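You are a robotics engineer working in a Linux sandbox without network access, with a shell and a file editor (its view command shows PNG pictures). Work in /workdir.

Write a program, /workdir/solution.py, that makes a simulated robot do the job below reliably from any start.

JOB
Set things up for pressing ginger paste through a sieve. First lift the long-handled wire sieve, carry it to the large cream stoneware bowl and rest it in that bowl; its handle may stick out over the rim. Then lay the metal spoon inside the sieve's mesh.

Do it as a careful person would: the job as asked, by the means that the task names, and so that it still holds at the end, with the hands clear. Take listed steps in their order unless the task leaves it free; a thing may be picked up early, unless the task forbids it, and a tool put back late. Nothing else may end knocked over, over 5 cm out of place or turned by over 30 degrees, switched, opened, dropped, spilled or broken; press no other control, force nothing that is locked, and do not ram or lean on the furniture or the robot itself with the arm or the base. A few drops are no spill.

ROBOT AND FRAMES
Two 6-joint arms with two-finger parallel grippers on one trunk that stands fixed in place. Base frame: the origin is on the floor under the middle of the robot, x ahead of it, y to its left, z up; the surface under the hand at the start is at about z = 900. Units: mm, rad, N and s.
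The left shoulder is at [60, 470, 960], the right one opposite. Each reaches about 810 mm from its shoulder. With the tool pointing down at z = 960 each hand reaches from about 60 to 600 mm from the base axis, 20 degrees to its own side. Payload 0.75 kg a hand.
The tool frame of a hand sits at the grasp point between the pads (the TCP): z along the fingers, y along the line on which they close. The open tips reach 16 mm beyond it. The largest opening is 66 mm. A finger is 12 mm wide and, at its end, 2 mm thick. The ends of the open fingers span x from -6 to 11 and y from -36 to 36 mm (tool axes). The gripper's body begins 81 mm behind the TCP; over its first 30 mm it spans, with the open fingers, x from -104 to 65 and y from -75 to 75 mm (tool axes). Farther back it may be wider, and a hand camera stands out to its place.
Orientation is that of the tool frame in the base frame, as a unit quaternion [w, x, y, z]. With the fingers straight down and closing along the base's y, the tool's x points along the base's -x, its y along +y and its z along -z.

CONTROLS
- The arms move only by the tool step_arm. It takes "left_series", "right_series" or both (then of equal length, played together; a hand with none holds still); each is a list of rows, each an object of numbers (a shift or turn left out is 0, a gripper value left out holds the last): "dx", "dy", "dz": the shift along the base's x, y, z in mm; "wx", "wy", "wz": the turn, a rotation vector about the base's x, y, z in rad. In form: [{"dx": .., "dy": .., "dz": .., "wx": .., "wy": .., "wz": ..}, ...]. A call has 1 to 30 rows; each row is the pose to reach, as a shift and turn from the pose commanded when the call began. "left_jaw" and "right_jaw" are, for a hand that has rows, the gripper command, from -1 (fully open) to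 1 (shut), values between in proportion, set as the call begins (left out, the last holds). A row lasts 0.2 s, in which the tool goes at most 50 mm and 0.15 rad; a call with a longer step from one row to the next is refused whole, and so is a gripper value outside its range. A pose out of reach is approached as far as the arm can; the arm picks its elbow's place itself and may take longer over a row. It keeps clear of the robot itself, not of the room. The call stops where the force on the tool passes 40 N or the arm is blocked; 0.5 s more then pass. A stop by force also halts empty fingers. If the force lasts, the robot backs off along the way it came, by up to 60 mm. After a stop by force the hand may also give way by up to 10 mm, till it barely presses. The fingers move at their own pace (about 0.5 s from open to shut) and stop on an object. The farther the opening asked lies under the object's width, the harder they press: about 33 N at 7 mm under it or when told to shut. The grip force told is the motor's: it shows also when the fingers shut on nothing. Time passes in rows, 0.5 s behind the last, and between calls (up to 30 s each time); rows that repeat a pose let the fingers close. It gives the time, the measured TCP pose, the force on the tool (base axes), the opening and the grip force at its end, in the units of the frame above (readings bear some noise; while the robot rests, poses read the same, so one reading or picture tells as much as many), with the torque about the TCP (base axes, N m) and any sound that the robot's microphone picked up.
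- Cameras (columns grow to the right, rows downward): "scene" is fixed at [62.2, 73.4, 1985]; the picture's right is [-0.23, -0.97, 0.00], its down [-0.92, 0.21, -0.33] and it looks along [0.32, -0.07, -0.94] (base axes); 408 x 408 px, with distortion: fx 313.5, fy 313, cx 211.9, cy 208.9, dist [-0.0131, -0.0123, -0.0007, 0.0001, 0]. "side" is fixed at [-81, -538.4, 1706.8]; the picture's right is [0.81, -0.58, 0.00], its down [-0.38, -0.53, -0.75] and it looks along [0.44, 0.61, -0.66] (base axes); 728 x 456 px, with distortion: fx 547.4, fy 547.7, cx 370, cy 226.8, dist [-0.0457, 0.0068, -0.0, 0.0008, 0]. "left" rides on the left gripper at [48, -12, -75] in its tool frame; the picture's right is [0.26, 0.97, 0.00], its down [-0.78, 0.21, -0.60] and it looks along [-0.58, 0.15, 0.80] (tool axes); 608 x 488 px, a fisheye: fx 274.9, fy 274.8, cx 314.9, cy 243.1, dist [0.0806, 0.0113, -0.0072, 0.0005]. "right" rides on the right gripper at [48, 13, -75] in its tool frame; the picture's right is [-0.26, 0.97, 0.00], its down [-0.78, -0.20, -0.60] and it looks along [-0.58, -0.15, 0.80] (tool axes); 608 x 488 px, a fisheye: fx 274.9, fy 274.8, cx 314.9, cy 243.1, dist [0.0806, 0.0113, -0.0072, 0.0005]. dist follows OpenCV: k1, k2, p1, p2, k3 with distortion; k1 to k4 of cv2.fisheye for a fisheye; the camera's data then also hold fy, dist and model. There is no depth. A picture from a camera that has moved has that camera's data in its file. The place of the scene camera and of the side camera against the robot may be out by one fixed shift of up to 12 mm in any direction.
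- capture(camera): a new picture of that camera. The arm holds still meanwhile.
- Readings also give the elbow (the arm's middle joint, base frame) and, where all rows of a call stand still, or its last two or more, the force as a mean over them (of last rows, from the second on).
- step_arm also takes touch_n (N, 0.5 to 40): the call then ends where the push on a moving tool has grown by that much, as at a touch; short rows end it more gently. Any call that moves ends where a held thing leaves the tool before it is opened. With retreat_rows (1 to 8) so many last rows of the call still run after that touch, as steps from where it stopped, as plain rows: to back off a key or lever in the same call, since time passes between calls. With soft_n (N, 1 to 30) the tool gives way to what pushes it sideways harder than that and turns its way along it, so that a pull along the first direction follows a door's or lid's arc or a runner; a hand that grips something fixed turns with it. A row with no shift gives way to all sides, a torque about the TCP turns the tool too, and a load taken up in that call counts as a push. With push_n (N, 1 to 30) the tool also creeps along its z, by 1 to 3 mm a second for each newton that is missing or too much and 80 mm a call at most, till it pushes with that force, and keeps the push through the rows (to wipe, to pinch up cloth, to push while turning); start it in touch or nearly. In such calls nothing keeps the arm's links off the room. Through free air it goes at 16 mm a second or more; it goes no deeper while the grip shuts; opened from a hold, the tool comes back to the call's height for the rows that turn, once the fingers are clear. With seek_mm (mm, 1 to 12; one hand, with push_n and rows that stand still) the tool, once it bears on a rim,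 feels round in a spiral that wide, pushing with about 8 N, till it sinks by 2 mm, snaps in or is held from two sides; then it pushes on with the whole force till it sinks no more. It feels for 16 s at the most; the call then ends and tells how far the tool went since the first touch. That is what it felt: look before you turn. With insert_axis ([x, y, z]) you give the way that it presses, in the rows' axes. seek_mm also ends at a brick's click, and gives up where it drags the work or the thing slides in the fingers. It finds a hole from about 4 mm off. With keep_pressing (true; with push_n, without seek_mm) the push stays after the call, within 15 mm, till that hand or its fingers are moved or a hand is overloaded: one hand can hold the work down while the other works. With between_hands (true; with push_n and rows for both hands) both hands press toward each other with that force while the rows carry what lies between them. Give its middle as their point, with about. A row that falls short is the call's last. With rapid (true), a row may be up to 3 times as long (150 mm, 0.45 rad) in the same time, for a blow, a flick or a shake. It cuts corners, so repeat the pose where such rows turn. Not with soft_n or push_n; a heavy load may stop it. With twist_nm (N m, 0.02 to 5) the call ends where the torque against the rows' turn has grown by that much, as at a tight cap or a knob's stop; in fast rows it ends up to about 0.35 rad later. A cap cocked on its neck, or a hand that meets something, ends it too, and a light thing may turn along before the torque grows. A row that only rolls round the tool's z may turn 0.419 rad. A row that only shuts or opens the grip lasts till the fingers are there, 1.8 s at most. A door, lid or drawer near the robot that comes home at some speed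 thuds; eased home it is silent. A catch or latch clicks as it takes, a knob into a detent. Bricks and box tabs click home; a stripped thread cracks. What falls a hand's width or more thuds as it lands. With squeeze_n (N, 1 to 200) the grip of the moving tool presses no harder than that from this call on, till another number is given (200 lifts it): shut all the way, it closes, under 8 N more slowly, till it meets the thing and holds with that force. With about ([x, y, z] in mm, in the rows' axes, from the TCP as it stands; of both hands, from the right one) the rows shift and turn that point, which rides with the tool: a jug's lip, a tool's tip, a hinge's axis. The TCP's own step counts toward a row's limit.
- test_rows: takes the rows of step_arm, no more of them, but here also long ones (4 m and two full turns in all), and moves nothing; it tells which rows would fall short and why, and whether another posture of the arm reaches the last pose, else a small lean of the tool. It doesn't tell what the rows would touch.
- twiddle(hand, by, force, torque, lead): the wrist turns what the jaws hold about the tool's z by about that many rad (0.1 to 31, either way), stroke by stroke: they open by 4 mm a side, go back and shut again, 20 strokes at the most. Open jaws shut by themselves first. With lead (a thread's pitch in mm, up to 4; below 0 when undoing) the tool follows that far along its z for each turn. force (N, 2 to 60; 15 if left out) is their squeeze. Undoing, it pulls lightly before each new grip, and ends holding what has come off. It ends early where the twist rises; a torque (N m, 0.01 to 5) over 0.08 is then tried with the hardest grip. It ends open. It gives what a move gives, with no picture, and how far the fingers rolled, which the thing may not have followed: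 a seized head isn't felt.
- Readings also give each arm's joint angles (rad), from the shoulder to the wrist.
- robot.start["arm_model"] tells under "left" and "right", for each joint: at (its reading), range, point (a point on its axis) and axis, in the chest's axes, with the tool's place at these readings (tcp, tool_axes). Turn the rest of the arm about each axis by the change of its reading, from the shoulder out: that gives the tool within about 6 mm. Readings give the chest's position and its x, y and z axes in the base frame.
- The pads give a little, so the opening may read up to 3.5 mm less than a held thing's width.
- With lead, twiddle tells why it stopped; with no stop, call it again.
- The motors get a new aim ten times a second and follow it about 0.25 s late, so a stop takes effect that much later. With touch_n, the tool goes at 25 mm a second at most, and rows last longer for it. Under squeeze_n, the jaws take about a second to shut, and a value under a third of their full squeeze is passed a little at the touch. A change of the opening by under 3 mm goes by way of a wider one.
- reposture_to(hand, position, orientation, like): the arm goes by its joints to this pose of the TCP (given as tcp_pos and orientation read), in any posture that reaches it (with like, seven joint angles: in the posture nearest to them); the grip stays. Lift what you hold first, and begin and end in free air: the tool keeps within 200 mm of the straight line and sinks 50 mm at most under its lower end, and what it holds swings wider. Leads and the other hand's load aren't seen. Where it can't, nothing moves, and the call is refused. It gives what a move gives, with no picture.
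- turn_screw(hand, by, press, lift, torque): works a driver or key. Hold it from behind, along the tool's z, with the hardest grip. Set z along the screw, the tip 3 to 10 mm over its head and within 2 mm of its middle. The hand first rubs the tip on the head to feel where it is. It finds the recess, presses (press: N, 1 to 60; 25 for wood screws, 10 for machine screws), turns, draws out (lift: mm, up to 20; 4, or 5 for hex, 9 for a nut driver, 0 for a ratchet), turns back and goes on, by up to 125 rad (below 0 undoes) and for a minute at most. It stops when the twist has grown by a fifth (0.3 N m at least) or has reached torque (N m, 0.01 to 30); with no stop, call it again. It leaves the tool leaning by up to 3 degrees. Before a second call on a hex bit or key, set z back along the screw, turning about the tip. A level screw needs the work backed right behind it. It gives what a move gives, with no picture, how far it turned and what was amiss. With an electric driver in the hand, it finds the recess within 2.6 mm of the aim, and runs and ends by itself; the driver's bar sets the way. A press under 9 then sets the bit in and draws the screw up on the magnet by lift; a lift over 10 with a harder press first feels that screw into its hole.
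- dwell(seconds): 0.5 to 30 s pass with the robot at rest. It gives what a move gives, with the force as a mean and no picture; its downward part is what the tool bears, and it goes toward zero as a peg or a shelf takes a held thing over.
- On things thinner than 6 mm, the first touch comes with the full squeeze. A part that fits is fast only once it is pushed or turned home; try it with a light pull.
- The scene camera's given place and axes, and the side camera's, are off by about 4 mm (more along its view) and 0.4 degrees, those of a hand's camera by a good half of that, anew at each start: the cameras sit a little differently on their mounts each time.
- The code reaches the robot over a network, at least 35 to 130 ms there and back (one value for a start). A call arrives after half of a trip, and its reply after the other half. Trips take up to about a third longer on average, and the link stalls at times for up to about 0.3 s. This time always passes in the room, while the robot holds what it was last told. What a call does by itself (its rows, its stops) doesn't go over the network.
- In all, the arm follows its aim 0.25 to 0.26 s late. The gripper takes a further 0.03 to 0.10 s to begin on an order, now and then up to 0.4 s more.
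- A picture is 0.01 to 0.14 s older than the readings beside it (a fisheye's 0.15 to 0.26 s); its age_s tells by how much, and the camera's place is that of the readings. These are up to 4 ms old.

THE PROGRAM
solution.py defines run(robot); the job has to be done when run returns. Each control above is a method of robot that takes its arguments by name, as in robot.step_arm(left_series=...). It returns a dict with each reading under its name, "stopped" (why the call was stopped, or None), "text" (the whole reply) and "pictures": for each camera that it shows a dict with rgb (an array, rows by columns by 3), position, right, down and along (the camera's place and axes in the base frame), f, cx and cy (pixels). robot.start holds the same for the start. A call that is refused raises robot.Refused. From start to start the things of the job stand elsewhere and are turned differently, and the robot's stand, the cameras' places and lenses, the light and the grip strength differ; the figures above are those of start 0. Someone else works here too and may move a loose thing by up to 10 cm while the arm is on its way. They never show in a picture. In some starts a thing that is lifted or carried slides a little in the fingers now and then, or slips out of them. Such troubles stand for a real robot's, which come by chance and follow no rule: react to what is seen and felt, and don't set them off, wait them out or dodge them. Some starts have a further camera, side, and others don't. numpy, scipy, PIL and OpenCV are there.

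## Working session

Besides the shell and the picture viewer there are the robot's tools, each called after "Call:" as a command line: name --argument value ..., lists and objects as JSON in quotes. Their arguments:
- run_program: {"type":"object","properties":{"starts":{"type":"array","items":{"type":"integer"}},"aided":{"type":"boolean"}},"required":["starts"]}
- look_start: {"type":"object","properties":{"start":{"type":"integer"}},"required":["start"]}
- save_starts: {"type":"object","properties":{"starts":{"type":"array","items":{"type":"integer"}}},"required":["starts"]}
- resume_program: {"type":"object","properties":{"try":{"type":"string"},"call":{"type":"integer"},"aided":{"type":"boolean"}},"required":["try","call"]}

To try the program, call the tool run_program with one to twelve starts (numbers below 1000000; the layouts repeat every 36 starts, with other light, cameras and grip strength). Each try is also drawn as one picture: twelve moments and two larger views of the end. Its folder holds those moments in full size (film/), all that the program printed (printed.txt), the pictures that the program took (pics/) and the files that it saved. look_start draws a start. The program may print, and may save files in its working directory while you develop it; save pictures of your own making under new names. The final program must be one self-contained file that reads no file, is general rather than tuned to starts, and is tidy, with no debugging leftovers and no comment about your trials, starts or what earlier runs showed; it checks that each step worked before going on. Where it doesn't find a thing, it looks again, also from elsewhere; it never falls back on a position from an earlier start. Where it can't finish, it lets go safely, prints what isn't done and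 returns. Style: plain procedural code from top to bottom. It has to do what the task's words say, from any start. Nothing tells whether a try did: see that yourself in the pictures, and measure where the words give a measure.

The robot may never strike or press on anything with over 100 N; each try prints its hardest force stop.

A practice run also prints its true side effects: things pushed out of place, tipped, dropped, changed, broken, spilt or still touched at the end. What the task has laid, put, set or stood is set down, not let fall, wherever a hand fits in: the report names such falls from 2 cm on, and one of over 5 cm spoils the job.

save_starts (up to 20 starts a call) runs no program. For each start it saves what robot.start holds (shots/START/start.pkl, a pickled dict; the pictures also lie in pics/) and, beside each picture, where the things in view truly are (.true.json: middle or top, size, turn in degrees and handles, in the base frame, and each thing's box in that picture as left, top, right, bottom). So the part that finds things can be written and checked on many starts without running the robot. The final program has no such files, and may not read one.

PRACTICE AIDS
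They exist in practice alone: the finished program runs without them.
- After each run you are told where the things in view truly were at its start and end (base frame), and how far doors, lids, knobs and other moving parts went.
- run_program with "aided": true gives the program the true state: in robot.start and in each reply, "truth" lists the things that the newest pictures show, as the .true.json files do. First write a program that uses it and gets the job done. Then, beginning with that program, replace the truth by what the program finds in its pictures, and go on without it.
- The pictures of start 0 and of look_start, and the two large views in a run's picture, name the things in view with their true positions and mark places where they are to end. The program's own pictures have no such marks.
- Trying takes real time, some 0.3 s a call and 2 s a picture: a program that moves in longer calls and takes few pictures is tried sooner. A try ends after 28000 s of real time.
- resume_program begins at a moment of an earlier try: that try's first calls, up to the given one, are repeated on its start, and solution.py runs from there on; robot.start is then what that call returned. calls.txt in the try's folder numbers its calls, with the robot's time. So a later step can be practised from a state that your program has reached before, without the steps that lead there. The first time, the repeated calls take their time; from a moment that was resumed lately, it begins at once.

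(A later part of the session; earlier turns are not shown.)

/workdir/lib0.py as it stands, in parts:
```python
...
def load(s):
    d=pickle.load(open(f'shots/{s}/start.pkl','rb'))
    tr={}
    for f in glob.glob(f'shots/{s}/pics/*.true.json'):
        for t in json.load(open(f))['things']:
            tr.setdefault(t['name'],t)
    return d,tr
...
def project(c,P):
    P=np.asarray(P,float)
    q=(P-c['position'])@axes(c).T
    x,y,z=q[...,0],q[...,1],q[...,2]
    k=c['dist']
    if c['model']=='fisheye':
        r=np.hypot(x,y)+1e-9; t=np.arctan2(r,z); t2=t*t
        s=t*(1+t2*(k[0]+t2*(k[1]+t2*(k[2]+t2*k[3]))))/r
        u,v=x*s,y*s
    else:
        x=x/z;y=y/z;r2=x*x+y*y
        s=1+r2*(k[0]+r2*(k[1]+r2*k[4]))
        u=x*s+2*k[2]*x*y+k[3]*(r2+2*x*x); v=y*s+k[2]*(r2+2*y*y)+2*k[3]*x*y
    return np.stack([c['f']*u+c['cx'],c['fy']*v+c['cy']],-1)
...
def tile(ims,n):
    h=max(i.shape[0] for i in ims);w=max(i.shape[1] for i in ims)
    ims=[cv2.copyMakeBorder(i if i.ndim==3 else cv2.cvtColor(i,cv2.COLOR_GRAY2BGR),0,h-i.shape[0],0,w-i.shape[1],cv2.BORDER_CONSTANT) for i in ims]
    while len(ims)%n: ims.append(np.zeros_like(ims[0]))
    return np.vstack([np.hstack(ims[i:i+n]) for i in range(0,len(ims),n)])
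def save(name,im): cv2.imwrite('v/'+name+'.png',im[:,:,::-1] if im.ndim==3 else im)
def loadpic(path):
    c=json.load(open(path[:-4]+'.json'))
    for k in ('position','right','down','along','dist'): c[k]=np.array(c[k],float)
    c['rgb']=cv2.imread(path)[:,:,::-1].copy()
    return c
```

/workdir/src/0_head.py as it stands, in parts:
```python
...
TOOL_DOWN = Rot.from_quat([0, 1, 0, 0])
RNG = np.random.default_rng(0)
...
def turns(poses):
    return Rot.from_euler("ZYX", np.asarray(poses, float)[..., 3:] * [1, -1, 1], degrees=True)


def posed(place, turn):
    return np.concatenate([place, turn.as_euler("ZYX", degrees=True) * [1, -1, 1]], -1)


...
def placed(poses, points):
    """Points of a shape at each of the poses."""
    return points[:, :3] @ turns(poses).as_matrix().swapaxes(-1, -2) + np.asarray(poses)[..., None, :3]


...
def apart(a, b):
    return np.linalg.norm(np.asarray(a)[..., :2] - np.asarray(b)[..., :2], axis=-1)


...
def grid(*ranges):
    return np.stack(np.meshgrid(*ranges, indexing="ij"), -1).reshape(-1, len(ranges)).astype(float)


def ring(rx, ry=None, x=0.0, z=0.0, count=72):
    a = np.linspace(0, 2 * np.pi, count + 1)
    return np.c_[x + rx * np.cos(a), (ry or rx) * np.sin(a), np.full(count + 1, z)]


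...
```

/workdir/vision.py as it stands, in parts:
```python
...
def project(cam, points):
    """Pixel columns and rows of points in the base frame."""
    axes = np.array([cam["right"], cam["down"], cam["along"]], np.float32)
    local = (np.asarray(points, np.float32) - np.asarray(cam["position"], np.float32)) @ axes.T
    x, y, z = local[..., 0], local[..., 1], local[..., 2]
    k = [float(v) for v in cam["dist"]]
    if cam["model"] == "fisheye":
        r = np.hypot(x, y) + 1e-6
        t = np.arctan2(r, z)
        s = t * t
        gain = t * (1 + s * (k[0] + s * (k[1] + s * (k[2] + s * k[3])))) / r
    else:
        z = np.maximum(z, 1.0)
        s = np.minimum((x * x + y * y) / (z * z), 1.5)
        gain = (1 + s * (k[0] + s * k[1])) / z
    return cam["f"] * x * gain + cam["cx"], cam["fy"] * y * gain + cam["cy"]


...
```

View /workdir/v/a.png

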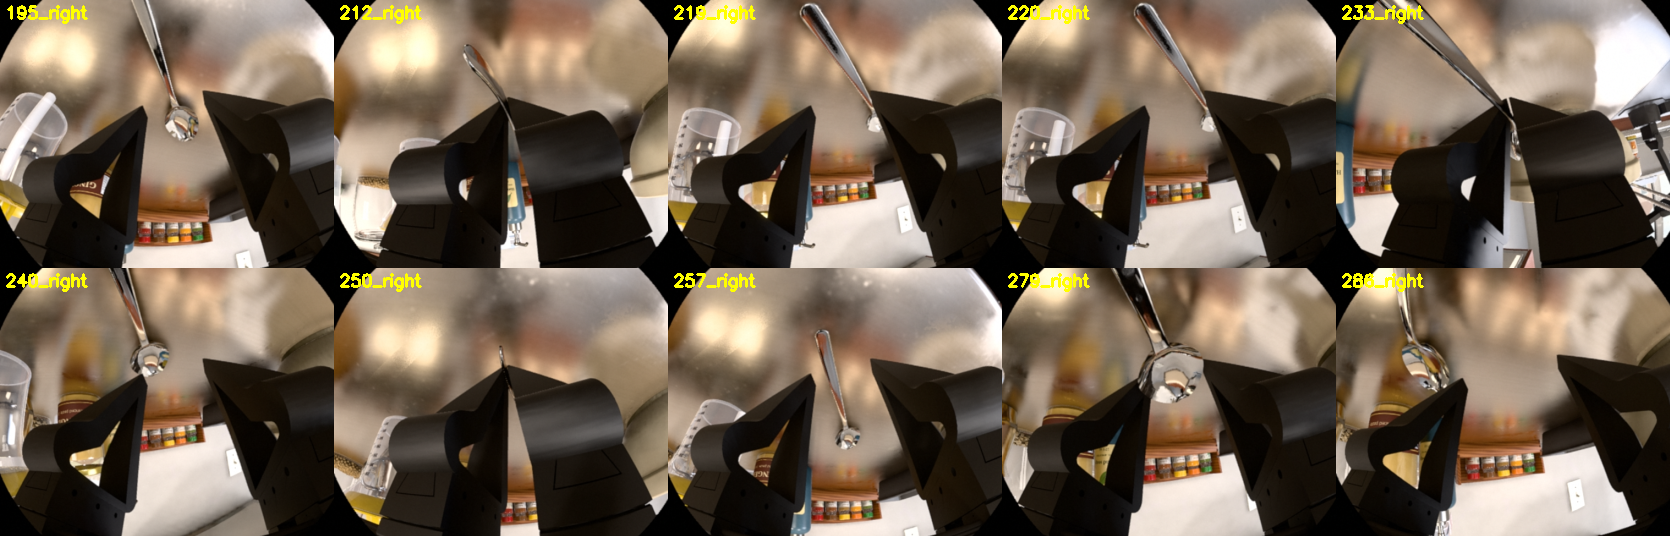

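```bash
cd /workdir && ls runs/009_start2/pics | head -8; cat runs/009_start2/pics/086_right.json | head -50 | tr -d '\n '; echo; cat > src/1_vision.py <<'E'


# Seeing

def line(corners, step, weight=1.0):
    """Model rows (point, direction, edge weight, texture weight) along a polyline."""
    corners = np.asarray(corners, float)
    along = np.r_[0, np.cumsum(np.linalg.norm(np.diff(corners, axis=0), axis=1))]
    count = max(2, round(along[-1] / step))
    at = (np.arange(count) + 0.5) * along[-1] / count
    here, ahead = (np.stack([np.interp(s, along, c) for c in corners.T], 1) for s in (at, at + 0.5))
    return np.c_[here, 2 * (ahead - here), np.full(count, weight), np.zeros(count)]


def spots(points, weight):
    """Model rows for places that look busy (positive weight) or calm (negative weight)."""
    return np.c_[np.asarray(points, float), np.tile([1, 0, 0, 0, weight], (len(points), 1))]


def mirrored(half):
    half = np.array(half, float)
    return np.r_[half, half[-2::-1] * [1, -1, 1]]


def project(cam, points):
    """Pixel columns and rows of points in the base frame."""
    axes = np.array([cam["right"], cam["down"], cam["along"]], np.float32)
    local = (np.asarray(points, np.float32) - np.asarray(cam["position"], np.float32)) @ axes.T
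    x, y, z = local[..., 0], local[..., 1], local[..., 2]
    k = [float(v) for v in cam["dist"]]
    if cam["model"] == "fisheye":
        r = np.hypot(x, y) + 1e-6
        t = np.minimum(np.arctan2(r, z), 1.7)
        s = t * t
        gain = t * (1 + s * (k[0] + s * (k[1] + s * (k[2] + s * k[3])))) / r
    else:
        z = np.maximum(z, 1.0)
        s = np.minimum((x * x + y * y) / (z * z), 1.5)
        gain = (1 + s * (k[0] + s * k[1])) / z
    return cam["f"] * x * gain + cam["cx"], cam["fy"] * y * gain + cam["cy"]


def past_fingers(cam, pose, width):
    """Mask of the part of a hand camera's picture that shows the room."""
    rows, columns = np.indices(cam["rgb"].shape[:2])
    mask = (np.hypot(columns - cam["cx"], rows - cam["cy"]) < 1.17 * cam["f"]).astype(np.uint8)
    for side in (-1, 1):
        for z0, z1, back, front, thick in ((-18, 20, (-8, -17), (8, 16), (4, 22)), (20, 66, (-17, -36), (16, 34), (30, 55))):
            corners = [(x, side * (width / 2 + y), z) for z, b, f, t in zip((z0, z1), back, front, thick)
                       for x in (b, f) for y in (-1.5, t)]
            outline = np.stack(project(cam, placed(pose, np.array(corners))), 1)
            cv2.fillConvexPoly(mask, cv2.convexHull(outline.astype(np.int32)), 0)
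    return mask


def edge_field(rgb, mask):
    """Per pixel: two channels for the direction of a crisp edge, and one for how busy it is there."""
    rgb = cv2.GaussianBlur(rgb.astype(np.float32), (0, 0), 0.7)
    rgb = rgb - cv2.GaussianBlur(rgb, (0, 0), 2.5)
    gx = cv2.Sobel(rgb, cv2.CV_32F, 1, 0, scale=1 / 8)
    gy = cv2.Sobel(rgb, cv2.CV_32F, 0, 1, scale=1 / 8)
    xx, yy, xy = (gx * gx).mean(2), (gy * gy).mean(2), (gx * gy).mean(2)
    grain = max(4.0, 9 * np.percentile((xx + yy)[mask > 0], 40))
    field = np.dstack([yy - xx, -2 * xy, xx + yy]) / (xx + yy + grain)[..., None]
    return (field * mask[..., None]).astype(np.float32)


def scores(cam, field, model, poses):
    """How well the model matches the picture at each pose."""
    out = []
    for part in np.array_split(poses, 1 + len(poses) * len(model) // 200000):
        turn = turns(part).as_matrix().astype(np.float32).transpose(0, 2, 1)
        points = model[:, :3].astype(np.float32) @ turn + part[:, None, :3].astype(np.float32)
        u, v = project(cam, points)
        du, dv = project(cam, points + model[:, 3:6].astype(np.float32) @ turn)
        du, dv = du - u, dv - v
        seen = cv2.remap(field, u, v, cv2.INTER_LINEAR)
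        along = (seen[..., 0] * (du * du - dv * dv) + seen[..., 1] * 2 * du * dv) / (du * du + dv * dv + 1e-9)
        out.append(along @ model[:, 6] + seen[..., 2] @ model[:, 7])
    return np.concatenate(out) / np.maximum(model[:, 6:], 0).sum()


def blurred(cam, place, mm):
    sigma = mm * cam["f"] / np.linalg.norm(np.asarray(cam["position"]) - place[:3])
    return cv2.GaussianBlur(cam["field"], (0, 0), max(0.6, sigma))


def refine(cam, model, pose, spread, blurs, trust=None):
    """The best matching pose near the given one, and its score; trust is a pose and its likely errors."""
    mean, spread = np.array(pose, float), np.array(spread, float)
    cov = np.diag(spread ** 2)
    for mm in blurs:
        field = blurred(cam, mean, mm)
        cov = cov + np.diag((0.08 * mm * spread) ** 2)
        for _ in range(6):
            poses = RNG.multivariate_normal(mean, cov, 250)
            value = scores(cam, field, model, poses)
            if trust is not None:
                value = value / max(value.max(), 0.01) - 0.01 * (((poses - trust[0]) / trust[1]) ** 2).sum(1)
            best = poses[np.argsort(-value)[:25]]
            cov = 0.3 * cov + 0.7 * (best - mean).T @ (best - mean) / len(best)
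            mean = best.mean(0)
    return mean, scores(cam, field, model, mean[None])[0]


def peaks(poses, values, count, spacing):
    found = []
    for i in np.argsort(-values)[:3000]:
        if len(found) < count and all(apart(poses[i], other) > spacing for other in found):
            found.append(poses[i])
    return found
E
cat > dl.py <<'E'
import sys,time,re,json,glob,os
exec(''.join(open(f'/workdir/src/{n}.py').read() for n in('0_head','1_vision','2_plan')))
from lib0 import load,tile,save,loadpic
np.set_printoptions(suppress=True,precision=1,linewidth=190)
MOUNT={'right':([48,13,-75],[-0.26,0.97,0],[-0.58,-0.15,0.80]),'left':([48,-12,-75],[0.26,0.97,0],[-0.58,0.15,0.80])}
def cam_hand(c,hand):
    p,r,a=[np.array(v,float) for v in MOUNT[hand]]
    R=Rot.align_vectors([c['right'],c['along']],[r,a])[0]
    return posed(c['position']-R.apply(p),R*TOOL_DOWN)
def prep(c,hand=None,width=40):
    if hand: c['mask']=past_fingers(c,cam_hand(c,hand),width)
    else: c['mask']=np.ones(c['rgb'].shape[:2],np.uint8)
    c['mask'][[0,-1]]=0;c['mask'][:,[0,-1]]=0
    c['field']=edge_field(c['rgb'],c['mask']);return c
def draw(c,items,sc=1,mask=True):
    im=c['rgb'].copy()
    if mask and 'mask' in c: im[(cv2.dilate(c['mask'],np.ones((3,3)))-c['mask'])>0]=(0,160,255)
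    im=cv2.resize(im,None,fx=sc,fy=sc,interpolation=cv2.INTER_CUBIC if sc>1 else cv2.INTER_AREA).copy()
    for model,pose in items:
        if pose is None: continue
        u,v=project(c,placed(pose,model))
        for a,b,w in zip(u,v,model[:,6]+model[:,7] if model.shape[1]>6 else np.ones(len(u))): cv2.circle(im,(int((a+.5)*sc),int((b+.5)*sc)),1,(0,255,0) if w>0 else (255,0,0),-1)
    return im
def label(im,t):
    cv2.putText(im,t,(4,16),0,0.5,(0,0,0),3);cv2.putText(im,t,(4,16),0,0.5,(255,255,0),1);return im
E
python - <<'E'
from dl import *
ims=[]
for f,w in(('008_start2/pics/019_right',50),('008_start2/pics/028_right',22.6),('009_start2/pics/257_right',40),('009_start2/pics/286_right',64),('008_start2/pics/009_left',66),('009_start2/pics/212_right',1.6)):
    c=loadpic(f'runs/{f}.png');c['rgb']=(255*(c['rgb']/255.)**0.6).astype(np.uint8);ims.append(draw(prep(c,f.split('_')[-1],w),[],0.8))
save('a',tile(ims,3))
E
```

```text
056_scene.json
056_scene.png
057_right.json
057_right.png
077_right.json
077_right.png
086_right.json
086_right.png
{"position":[432.0,-160.1,999.7],"right":[-0.3532,0.9328,0.0718],"down":[0.5585,0.1487,0.8161],"along":[0.7506,0.3284,-0.5735],"f":274.9,"cx":314.9,"cy":243.1,"fy":274.8,"dist":[0.0806,0.0113,-0.0072,0.0005],"model":"fisheye","age_s":0.201}
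```

View /workdir/v/a.png

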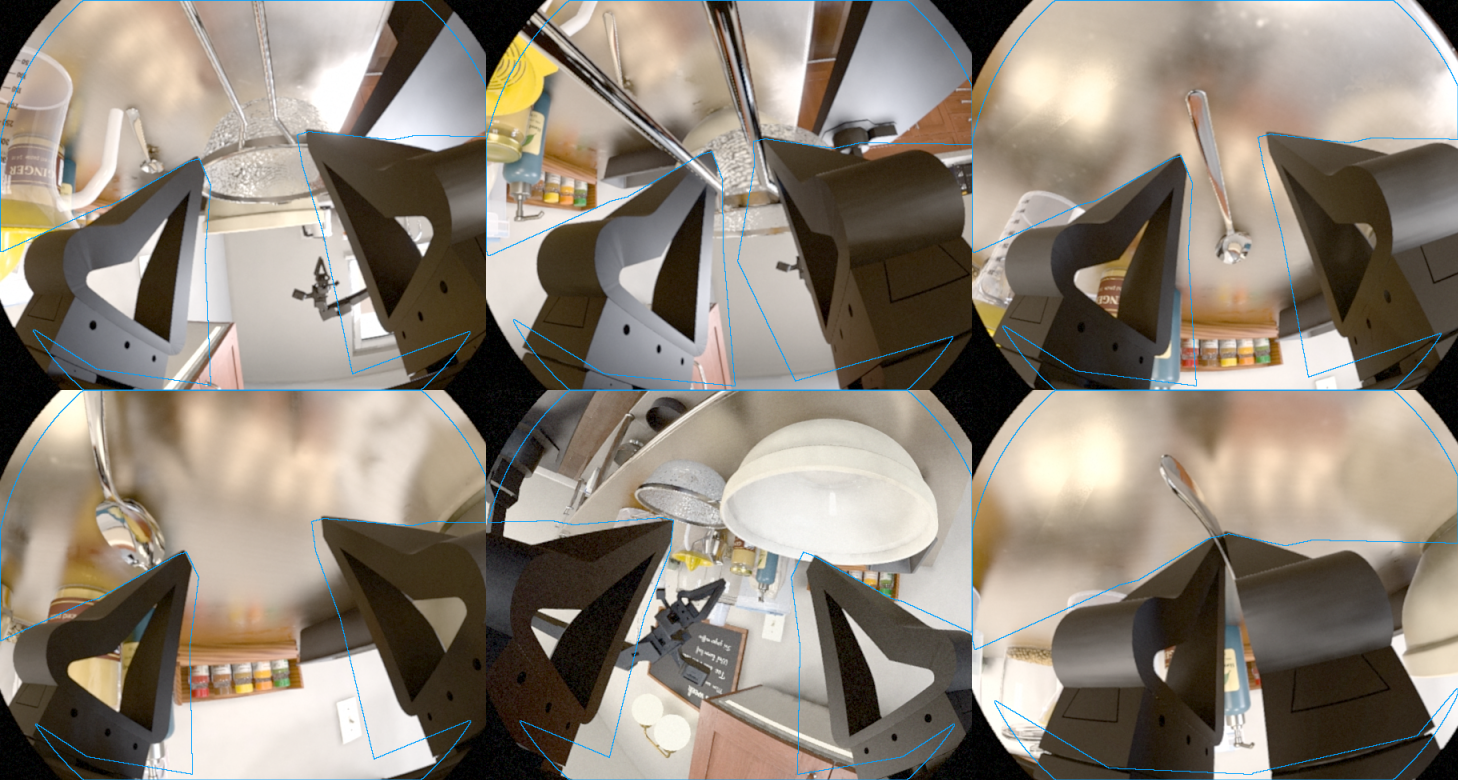

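```bash
cd /workdir && python - <<'E'
s=open('src/1_vision.py').read()
a=s.index('def past_fingers');b=s.index('def edge_field')
s=s[:a]+'''def past_fingers(cam, pose, width):
    """Mask of the part of a hand camera's picture that shows the room."""
    rows, columns = np.indices(cam["rgb"].shape[:2]) - np.array([cam["cy"], cam["cx"]])[:, None, None]
    mask = ((np.hypot(columns, rows) < 1.2 * cam["f"]) & (rows < 0.55 * cam["f"])).astype(np.uint8)
    for side in (-1, 1):
        finger = np.r_[grid([-7, 7], [0, 3], [-17]), grid([-15, 10], [0, 24], [20]), grid([-30, 20], [0, 60], [60])]
        outline = project(cam, placed(pose, (finger + [0, width / 2, 0]) * [1, side, 1]))
        cv2.fillConvexPoly(mask, cv2.convexHull(np.stack(outline, 1).astype(np.int32)), 0)
    return cv2.erode(mask, np.ones((11, 11)))


'''+s[b:]
open('src/1_vision.py','w').write(s)
E
cat > t_spoonshape.py <<'E'
from dl import *
def spoon(p):
    w0,w1,w2,w3,z0,z1,z2,z3,xe,hx,rx,ry,hz,hs=p
    half=[(32,w3,z3),(0,w2,z2),(-40,w1,z1),(xe+9,w0,z0),(xe+3,w0*.75,z0-.3),(xe,0,z0-.5)]
    st=mirrored(half);L=np.linalg.norm(np.diff(st,axis=0),axis=1).sum()
    h=ring(rx,ry,hx,hz);h[:,2]+=hs*(h[:,0]-hx)/30;Lh=np.linalg.norm(np.diff(h,axis=0),axis=1).sum()
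    return np.r_[line(st,L/80),line(h,Lh/40)]
p=np.array([6.5,5,3,2.5,3,7,11,13,-94,63,31,19,12,0.])
V=[]
for f,w,x,y,yaw in(('008_start2/pics/063',45,569,-116,63),('008_start2/pics/068',45,569,-116,63),('008_start2/pics/058',45,569,-116,63),('008_start2/pics/019',50,569,-116,63),('008_start2/pics/015',50,569,-116,63),('008_start2/pics/053',45,569,-116,63),
   ('009_start2/pics/086',40,475,-134,39),('009_start2/pics/116',40,474,-133,37),('009_start2/pics/147',40,475,-132,36),('009_start2/pics/165',40,478,-133,36),('009_start2/pics/194',40,466,-143,39),('009_start2/pics/257',40,490,-137,32)):
    c=prep(loadpic(f'runs/{f}_right.png'),'right',w);t=np.array([x,y,900,yaw,0,0.])
    M=spoon(p)
    g=grid(np.arange(-30,31,3),np.arange(-30,31,3),[-16,-8,0,8],np.arange(-8,9,4),[0],[0])+t
    b=g[scores(c,blurred(c,t,2),M[::2],g).argmax()]
    q,sc=refine(c,M,b,[3,3,4,2,2,2],(2,1,.5),(t,np.array([15,15,12,5,4,4])))
    print(f,q-t,'%.2f'%sc);V.append([c,t,q])
for it in range(3):
    for i in range(len(p)):
        ds=np.array([-2,-1,0,1,2])*(0.35 if i<4 else 0.9)
        vals=[sum(refine(c,spoon(p+np.eye(len(p))[i]*d),q,[.8,.8,1,.4,.6,1],(.5,),(t,np.array([15,15,12,5,4,4])))[1] for c,t,q in V) for d in ds]
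        if i!=8: p[i]+=ds[np.argmax(vals)]
    for v in V: v[2]=refine(v[0],spoon(p),v[2],[2,2,3,1,2,2],(1,.5),(v[1],np.array([15,15,12,5,4,4])))[0]
    print(p,max(vals)/len(V))
for c,t,q in V: print(q-t)
ims=[]
for c,t,q in V:
    im=draw(c,[(spoon(p),q)],1.5,False);u,v=project(c,placed(q,spoon(p)));cu=int(np.clip(np.median(u)*1.5,160,750));ims.append(im[:480,cu-160:cu+160])
save('a',tile(ims,6))
E
time OMP_NUM_THREADS=1 python t_spoonshape.py
```

```text
008_start2/pics/063 [-5.6 -5.7 -7.9 -2.2  0.9 -0.4] 0.62
008_start2/pics/068 [ -1.1  -1.4 -12.1  -0.3   4.1  -0.2] 0.59
008_start2/pics/058 [ -2.    2.4 -14.3  -3.2  -5.1  -0.2] 0.47
008_start2/pics/019 [ -9.3  -3.3 -24.6  -0.1  -0.9   1. ] 0.59
008_start2/pics/015 [-17.9 -16.8 -19.1  -1.7  -2.2  -0.2] 0.64
008_start2/pics/053 [ -2.7 -18.9 -16.3  -5.   -0.9  -0.8] 0.55
009_start2/pics/086 [ 16.1   8.4 -18.   -3.1   0.1  -0.6] 0.44
009_start2/pics/116 [  0.6  -4.4 -11.3  -2.2   2.6  -2.8] 0.54
009_start2/pics/147 [  0.6  -3.6 -10.1  -2.2   1.5  -2. ] 0.57
009_start2/pics/165 [ -1.   -4.5 -10.2  -2.2   2.6  -0.8] 0.57
009_start2/pics/194 [  9.2  -3.  -16.2  -2.3   4.3   2.1] 0.61
009_start2/pics/257 [ -1.7 -12.5  -3.5  -1.9  -0.3  -7.6] 0.56
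[  5.8   4.3   3.    3.2   4.8   6.1   9.2  11.2 -94.   64.8  30.1  19.9  12.9  -1.8] 0.5872641356949749
[  5.5   3.9   2.3   3.6   4.8   6.1   9.2   9.4 -94.   66.6  31.   19.9  12.9  -1.8] 0.6008465740891348
[  5.5   3.9   2.3   3.6   4.8   6.1   9.2   8.5 -94.   67.5  31.   19.9  12.9  -1.8] 0.6048316270332706
[-6.9 -7.5 -4.3 -2.4 -2.2  2.3]
[  1.1   0.2 -13.   -0.2   2.8   1.2]
[ -2.3   1.2 -20.8  -3.4  -3.2  -0.5]
[ -7.1   0.6 -26.7  -1.2  -1.4   4.5]
[-16.6 -17.4 -21.   -0.5  -3.5  -1.4]
[  5.5 -21.4 -22.2  -5.1  -3.2   0.8]
[ 16.2   7.7 -21.7  -2.6   0.7  -0.1]
[-1.6 -6.3 -8.2 -3.   0.3  1.9]
[ 2.6 -3.4 -9.7 -3.2  0.   2.1]
[-1.3 -5.6 -8.8 -2.2  0.9 -2. ]
[ 11.   -1.1 -17.1  -2.7   0.8  -1. ]
[ -0.2 -11.7  -7.5  -2.5   0.2  -4.4]
real	0m59.151s
user	0m57.412s
sys	0m0.261s
```

View /workdir/v/a.png

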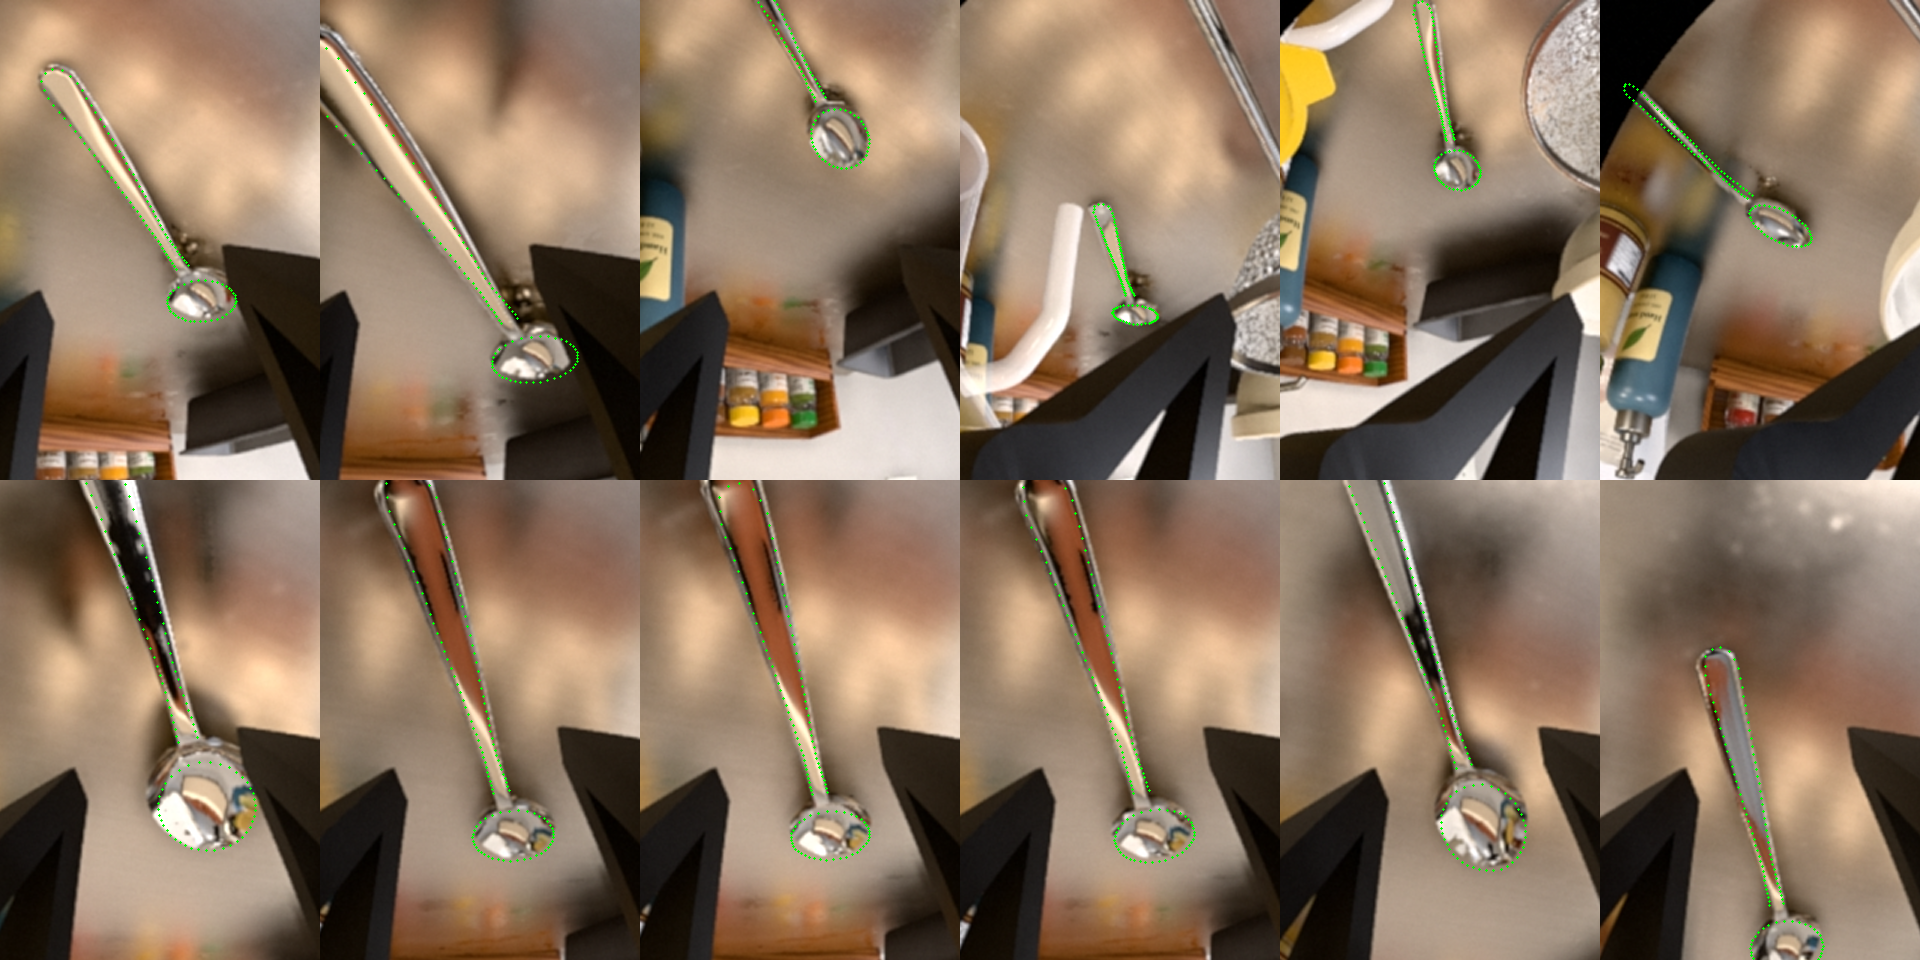

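```bash
cd /workdir && cat > t_col.py <<'E'
from dl import *
def origin(tr): return np.array(tr['batter tub']['centre'][:2])-[73,-305] if 'batter tub' in tr else np.array(tr['yellow citrus reamer']['centre'][:2])-[174,-107]
if __name__=='__main__':
  ims=[];ims2=[]
  for s in range(36):
    d,tr=load(s);c=d['pictures']['scene'];m=origin(tr)
    X,Y=np.meshgrid(np.arange(450,-130,-2.6),np.arange(470,-430,-2.6),indexing='ij')
    u,v=project(c,np.dstack([X+m[0],Y+m[1],X*0+1020]))
    ims.append(label(cv2.remap(c['rgb'],u,v,cv2.INTER_LINEAR),str(s)))
  save('a',tile(ims,5))
E
python t_col.py
```

```text
(no output)
```

View /workdir/v/a.png

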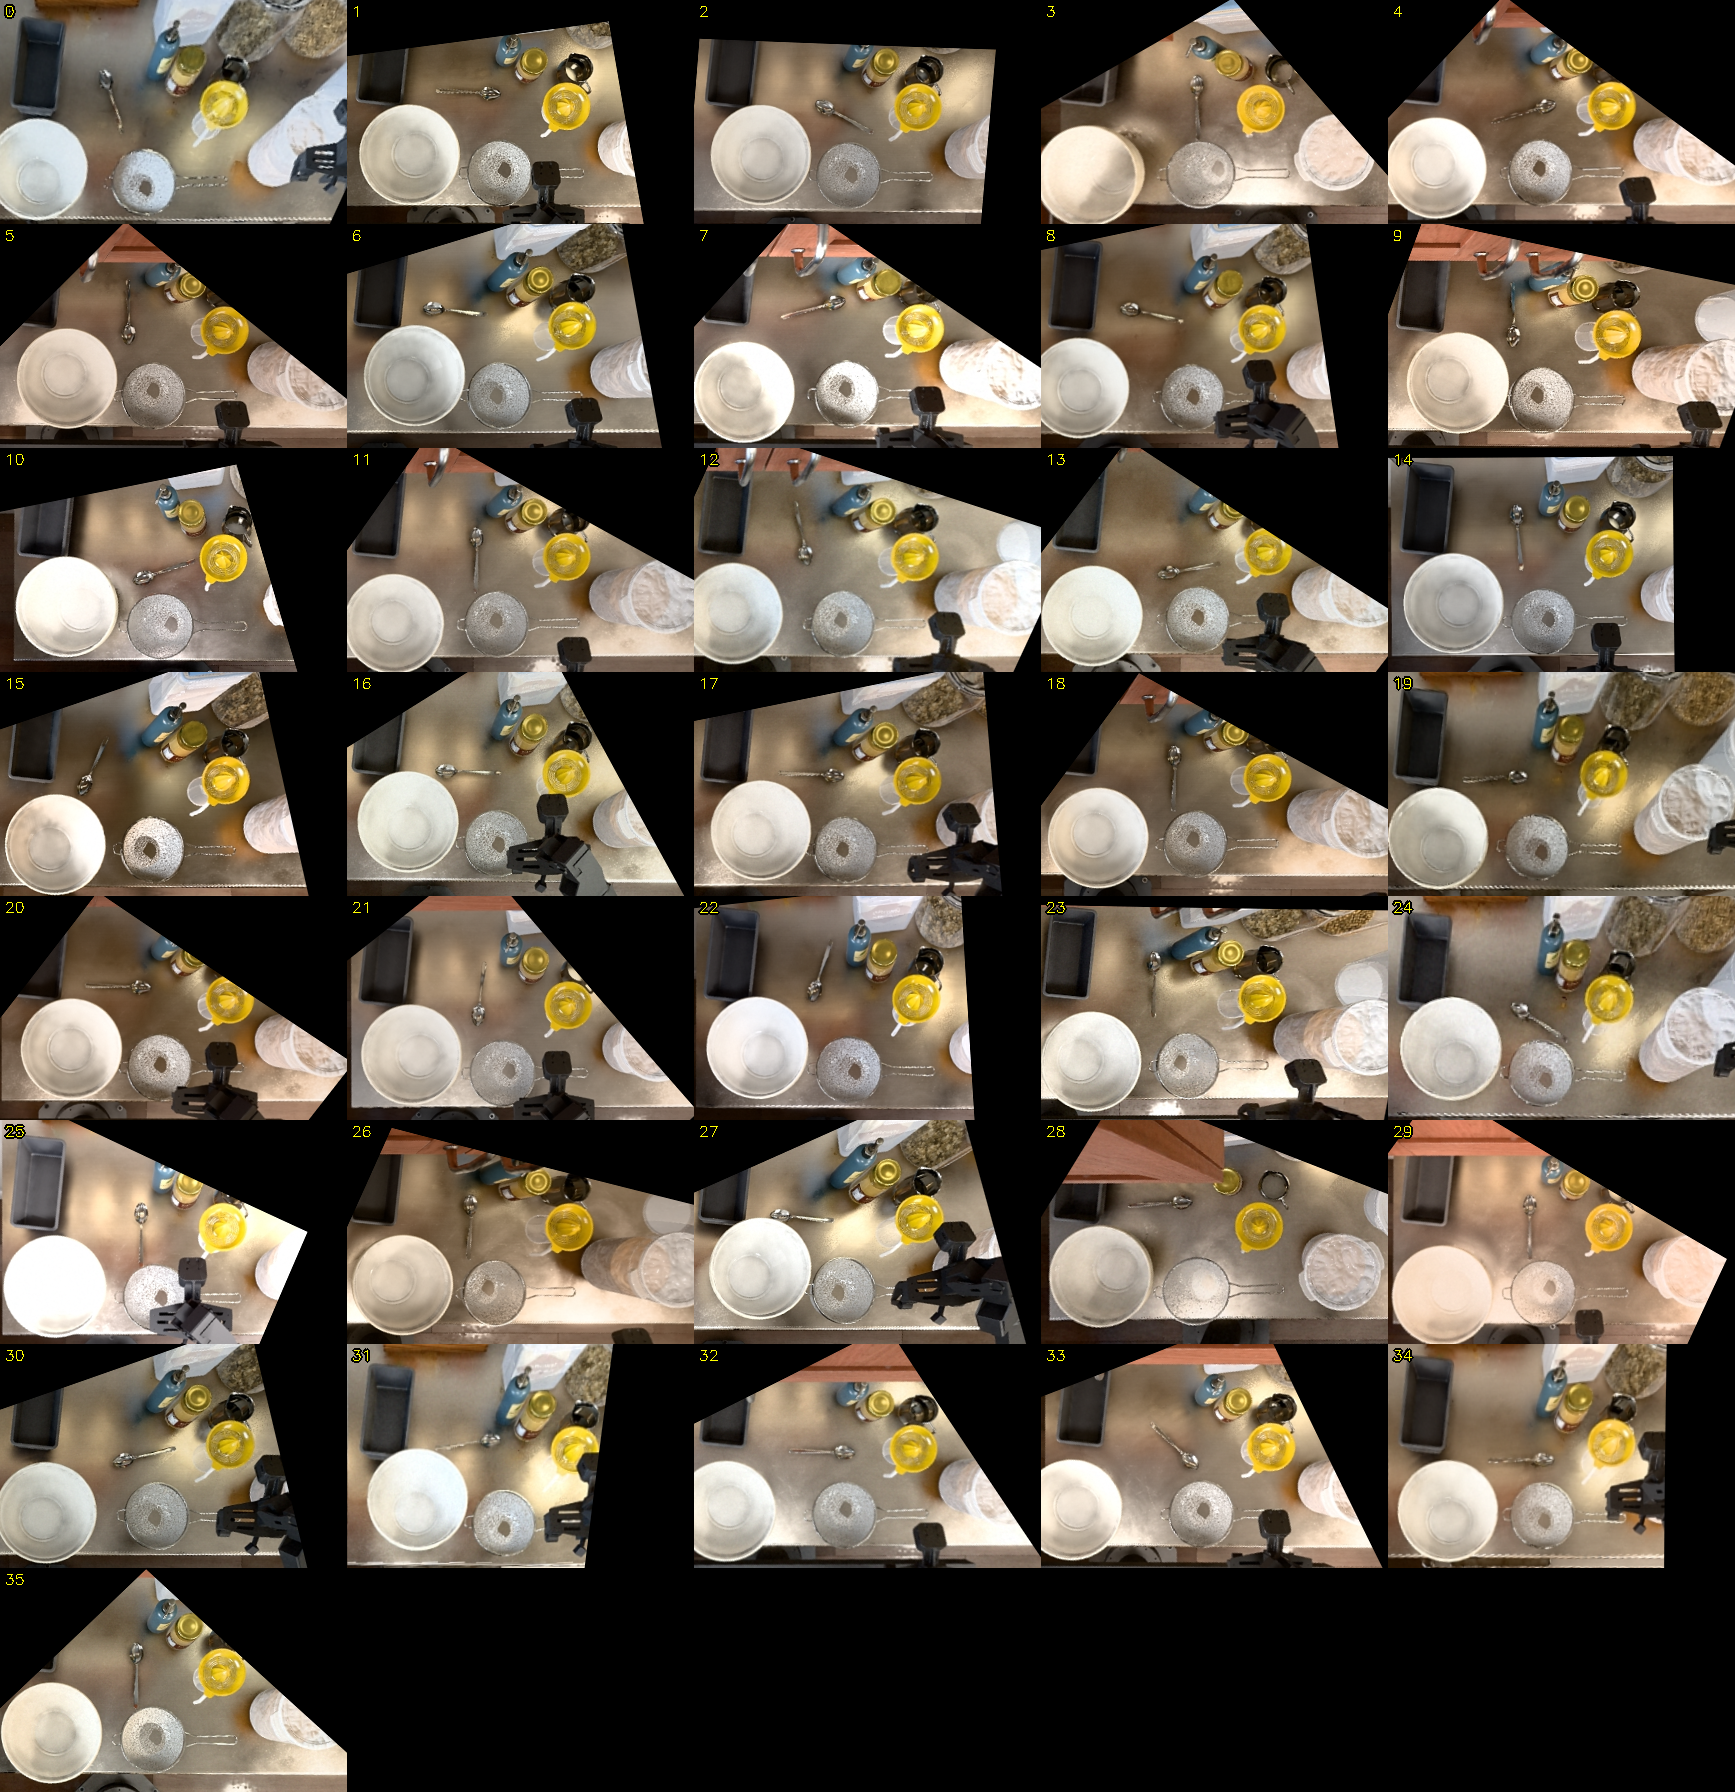

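```bash
cd /workdir && ls && wc -l src/*.py *.py
```

```text
dev.py
dl.py
fit1.py
lib0.py
pics
runs
sheet.py
shots
solution.py
src
start0
summary.txt
t_arm.py
t_col.py
t_hard.py
t_plan.py
t_plan2.py
t_plan3.py
t_scene.py
t_shape.py
t_spoonshape.py
v
vision.py
   67 src/0_head.py
  109 src/1_vision.py
  194 src/2_plan.py
   47 src/3_move.py
   41 src/probe1.py
   43 src/probe2.py
   27 src/probe_lib.py
   38 dev.py
   25 dl.py
   21 fit1.py
   50 lib0.py
   11 sheet.py
  276 solution.py
   16 t_arm.py
   10 t_col.py
   12 t_hard.py
   28 t_plan.py
   22 t_plan2.py
   17 t_plan3.py
   19 t_scene.py
   46 t_shape.py
   29 t_spoonshape.py
  171 vision.py
 1319 total
```

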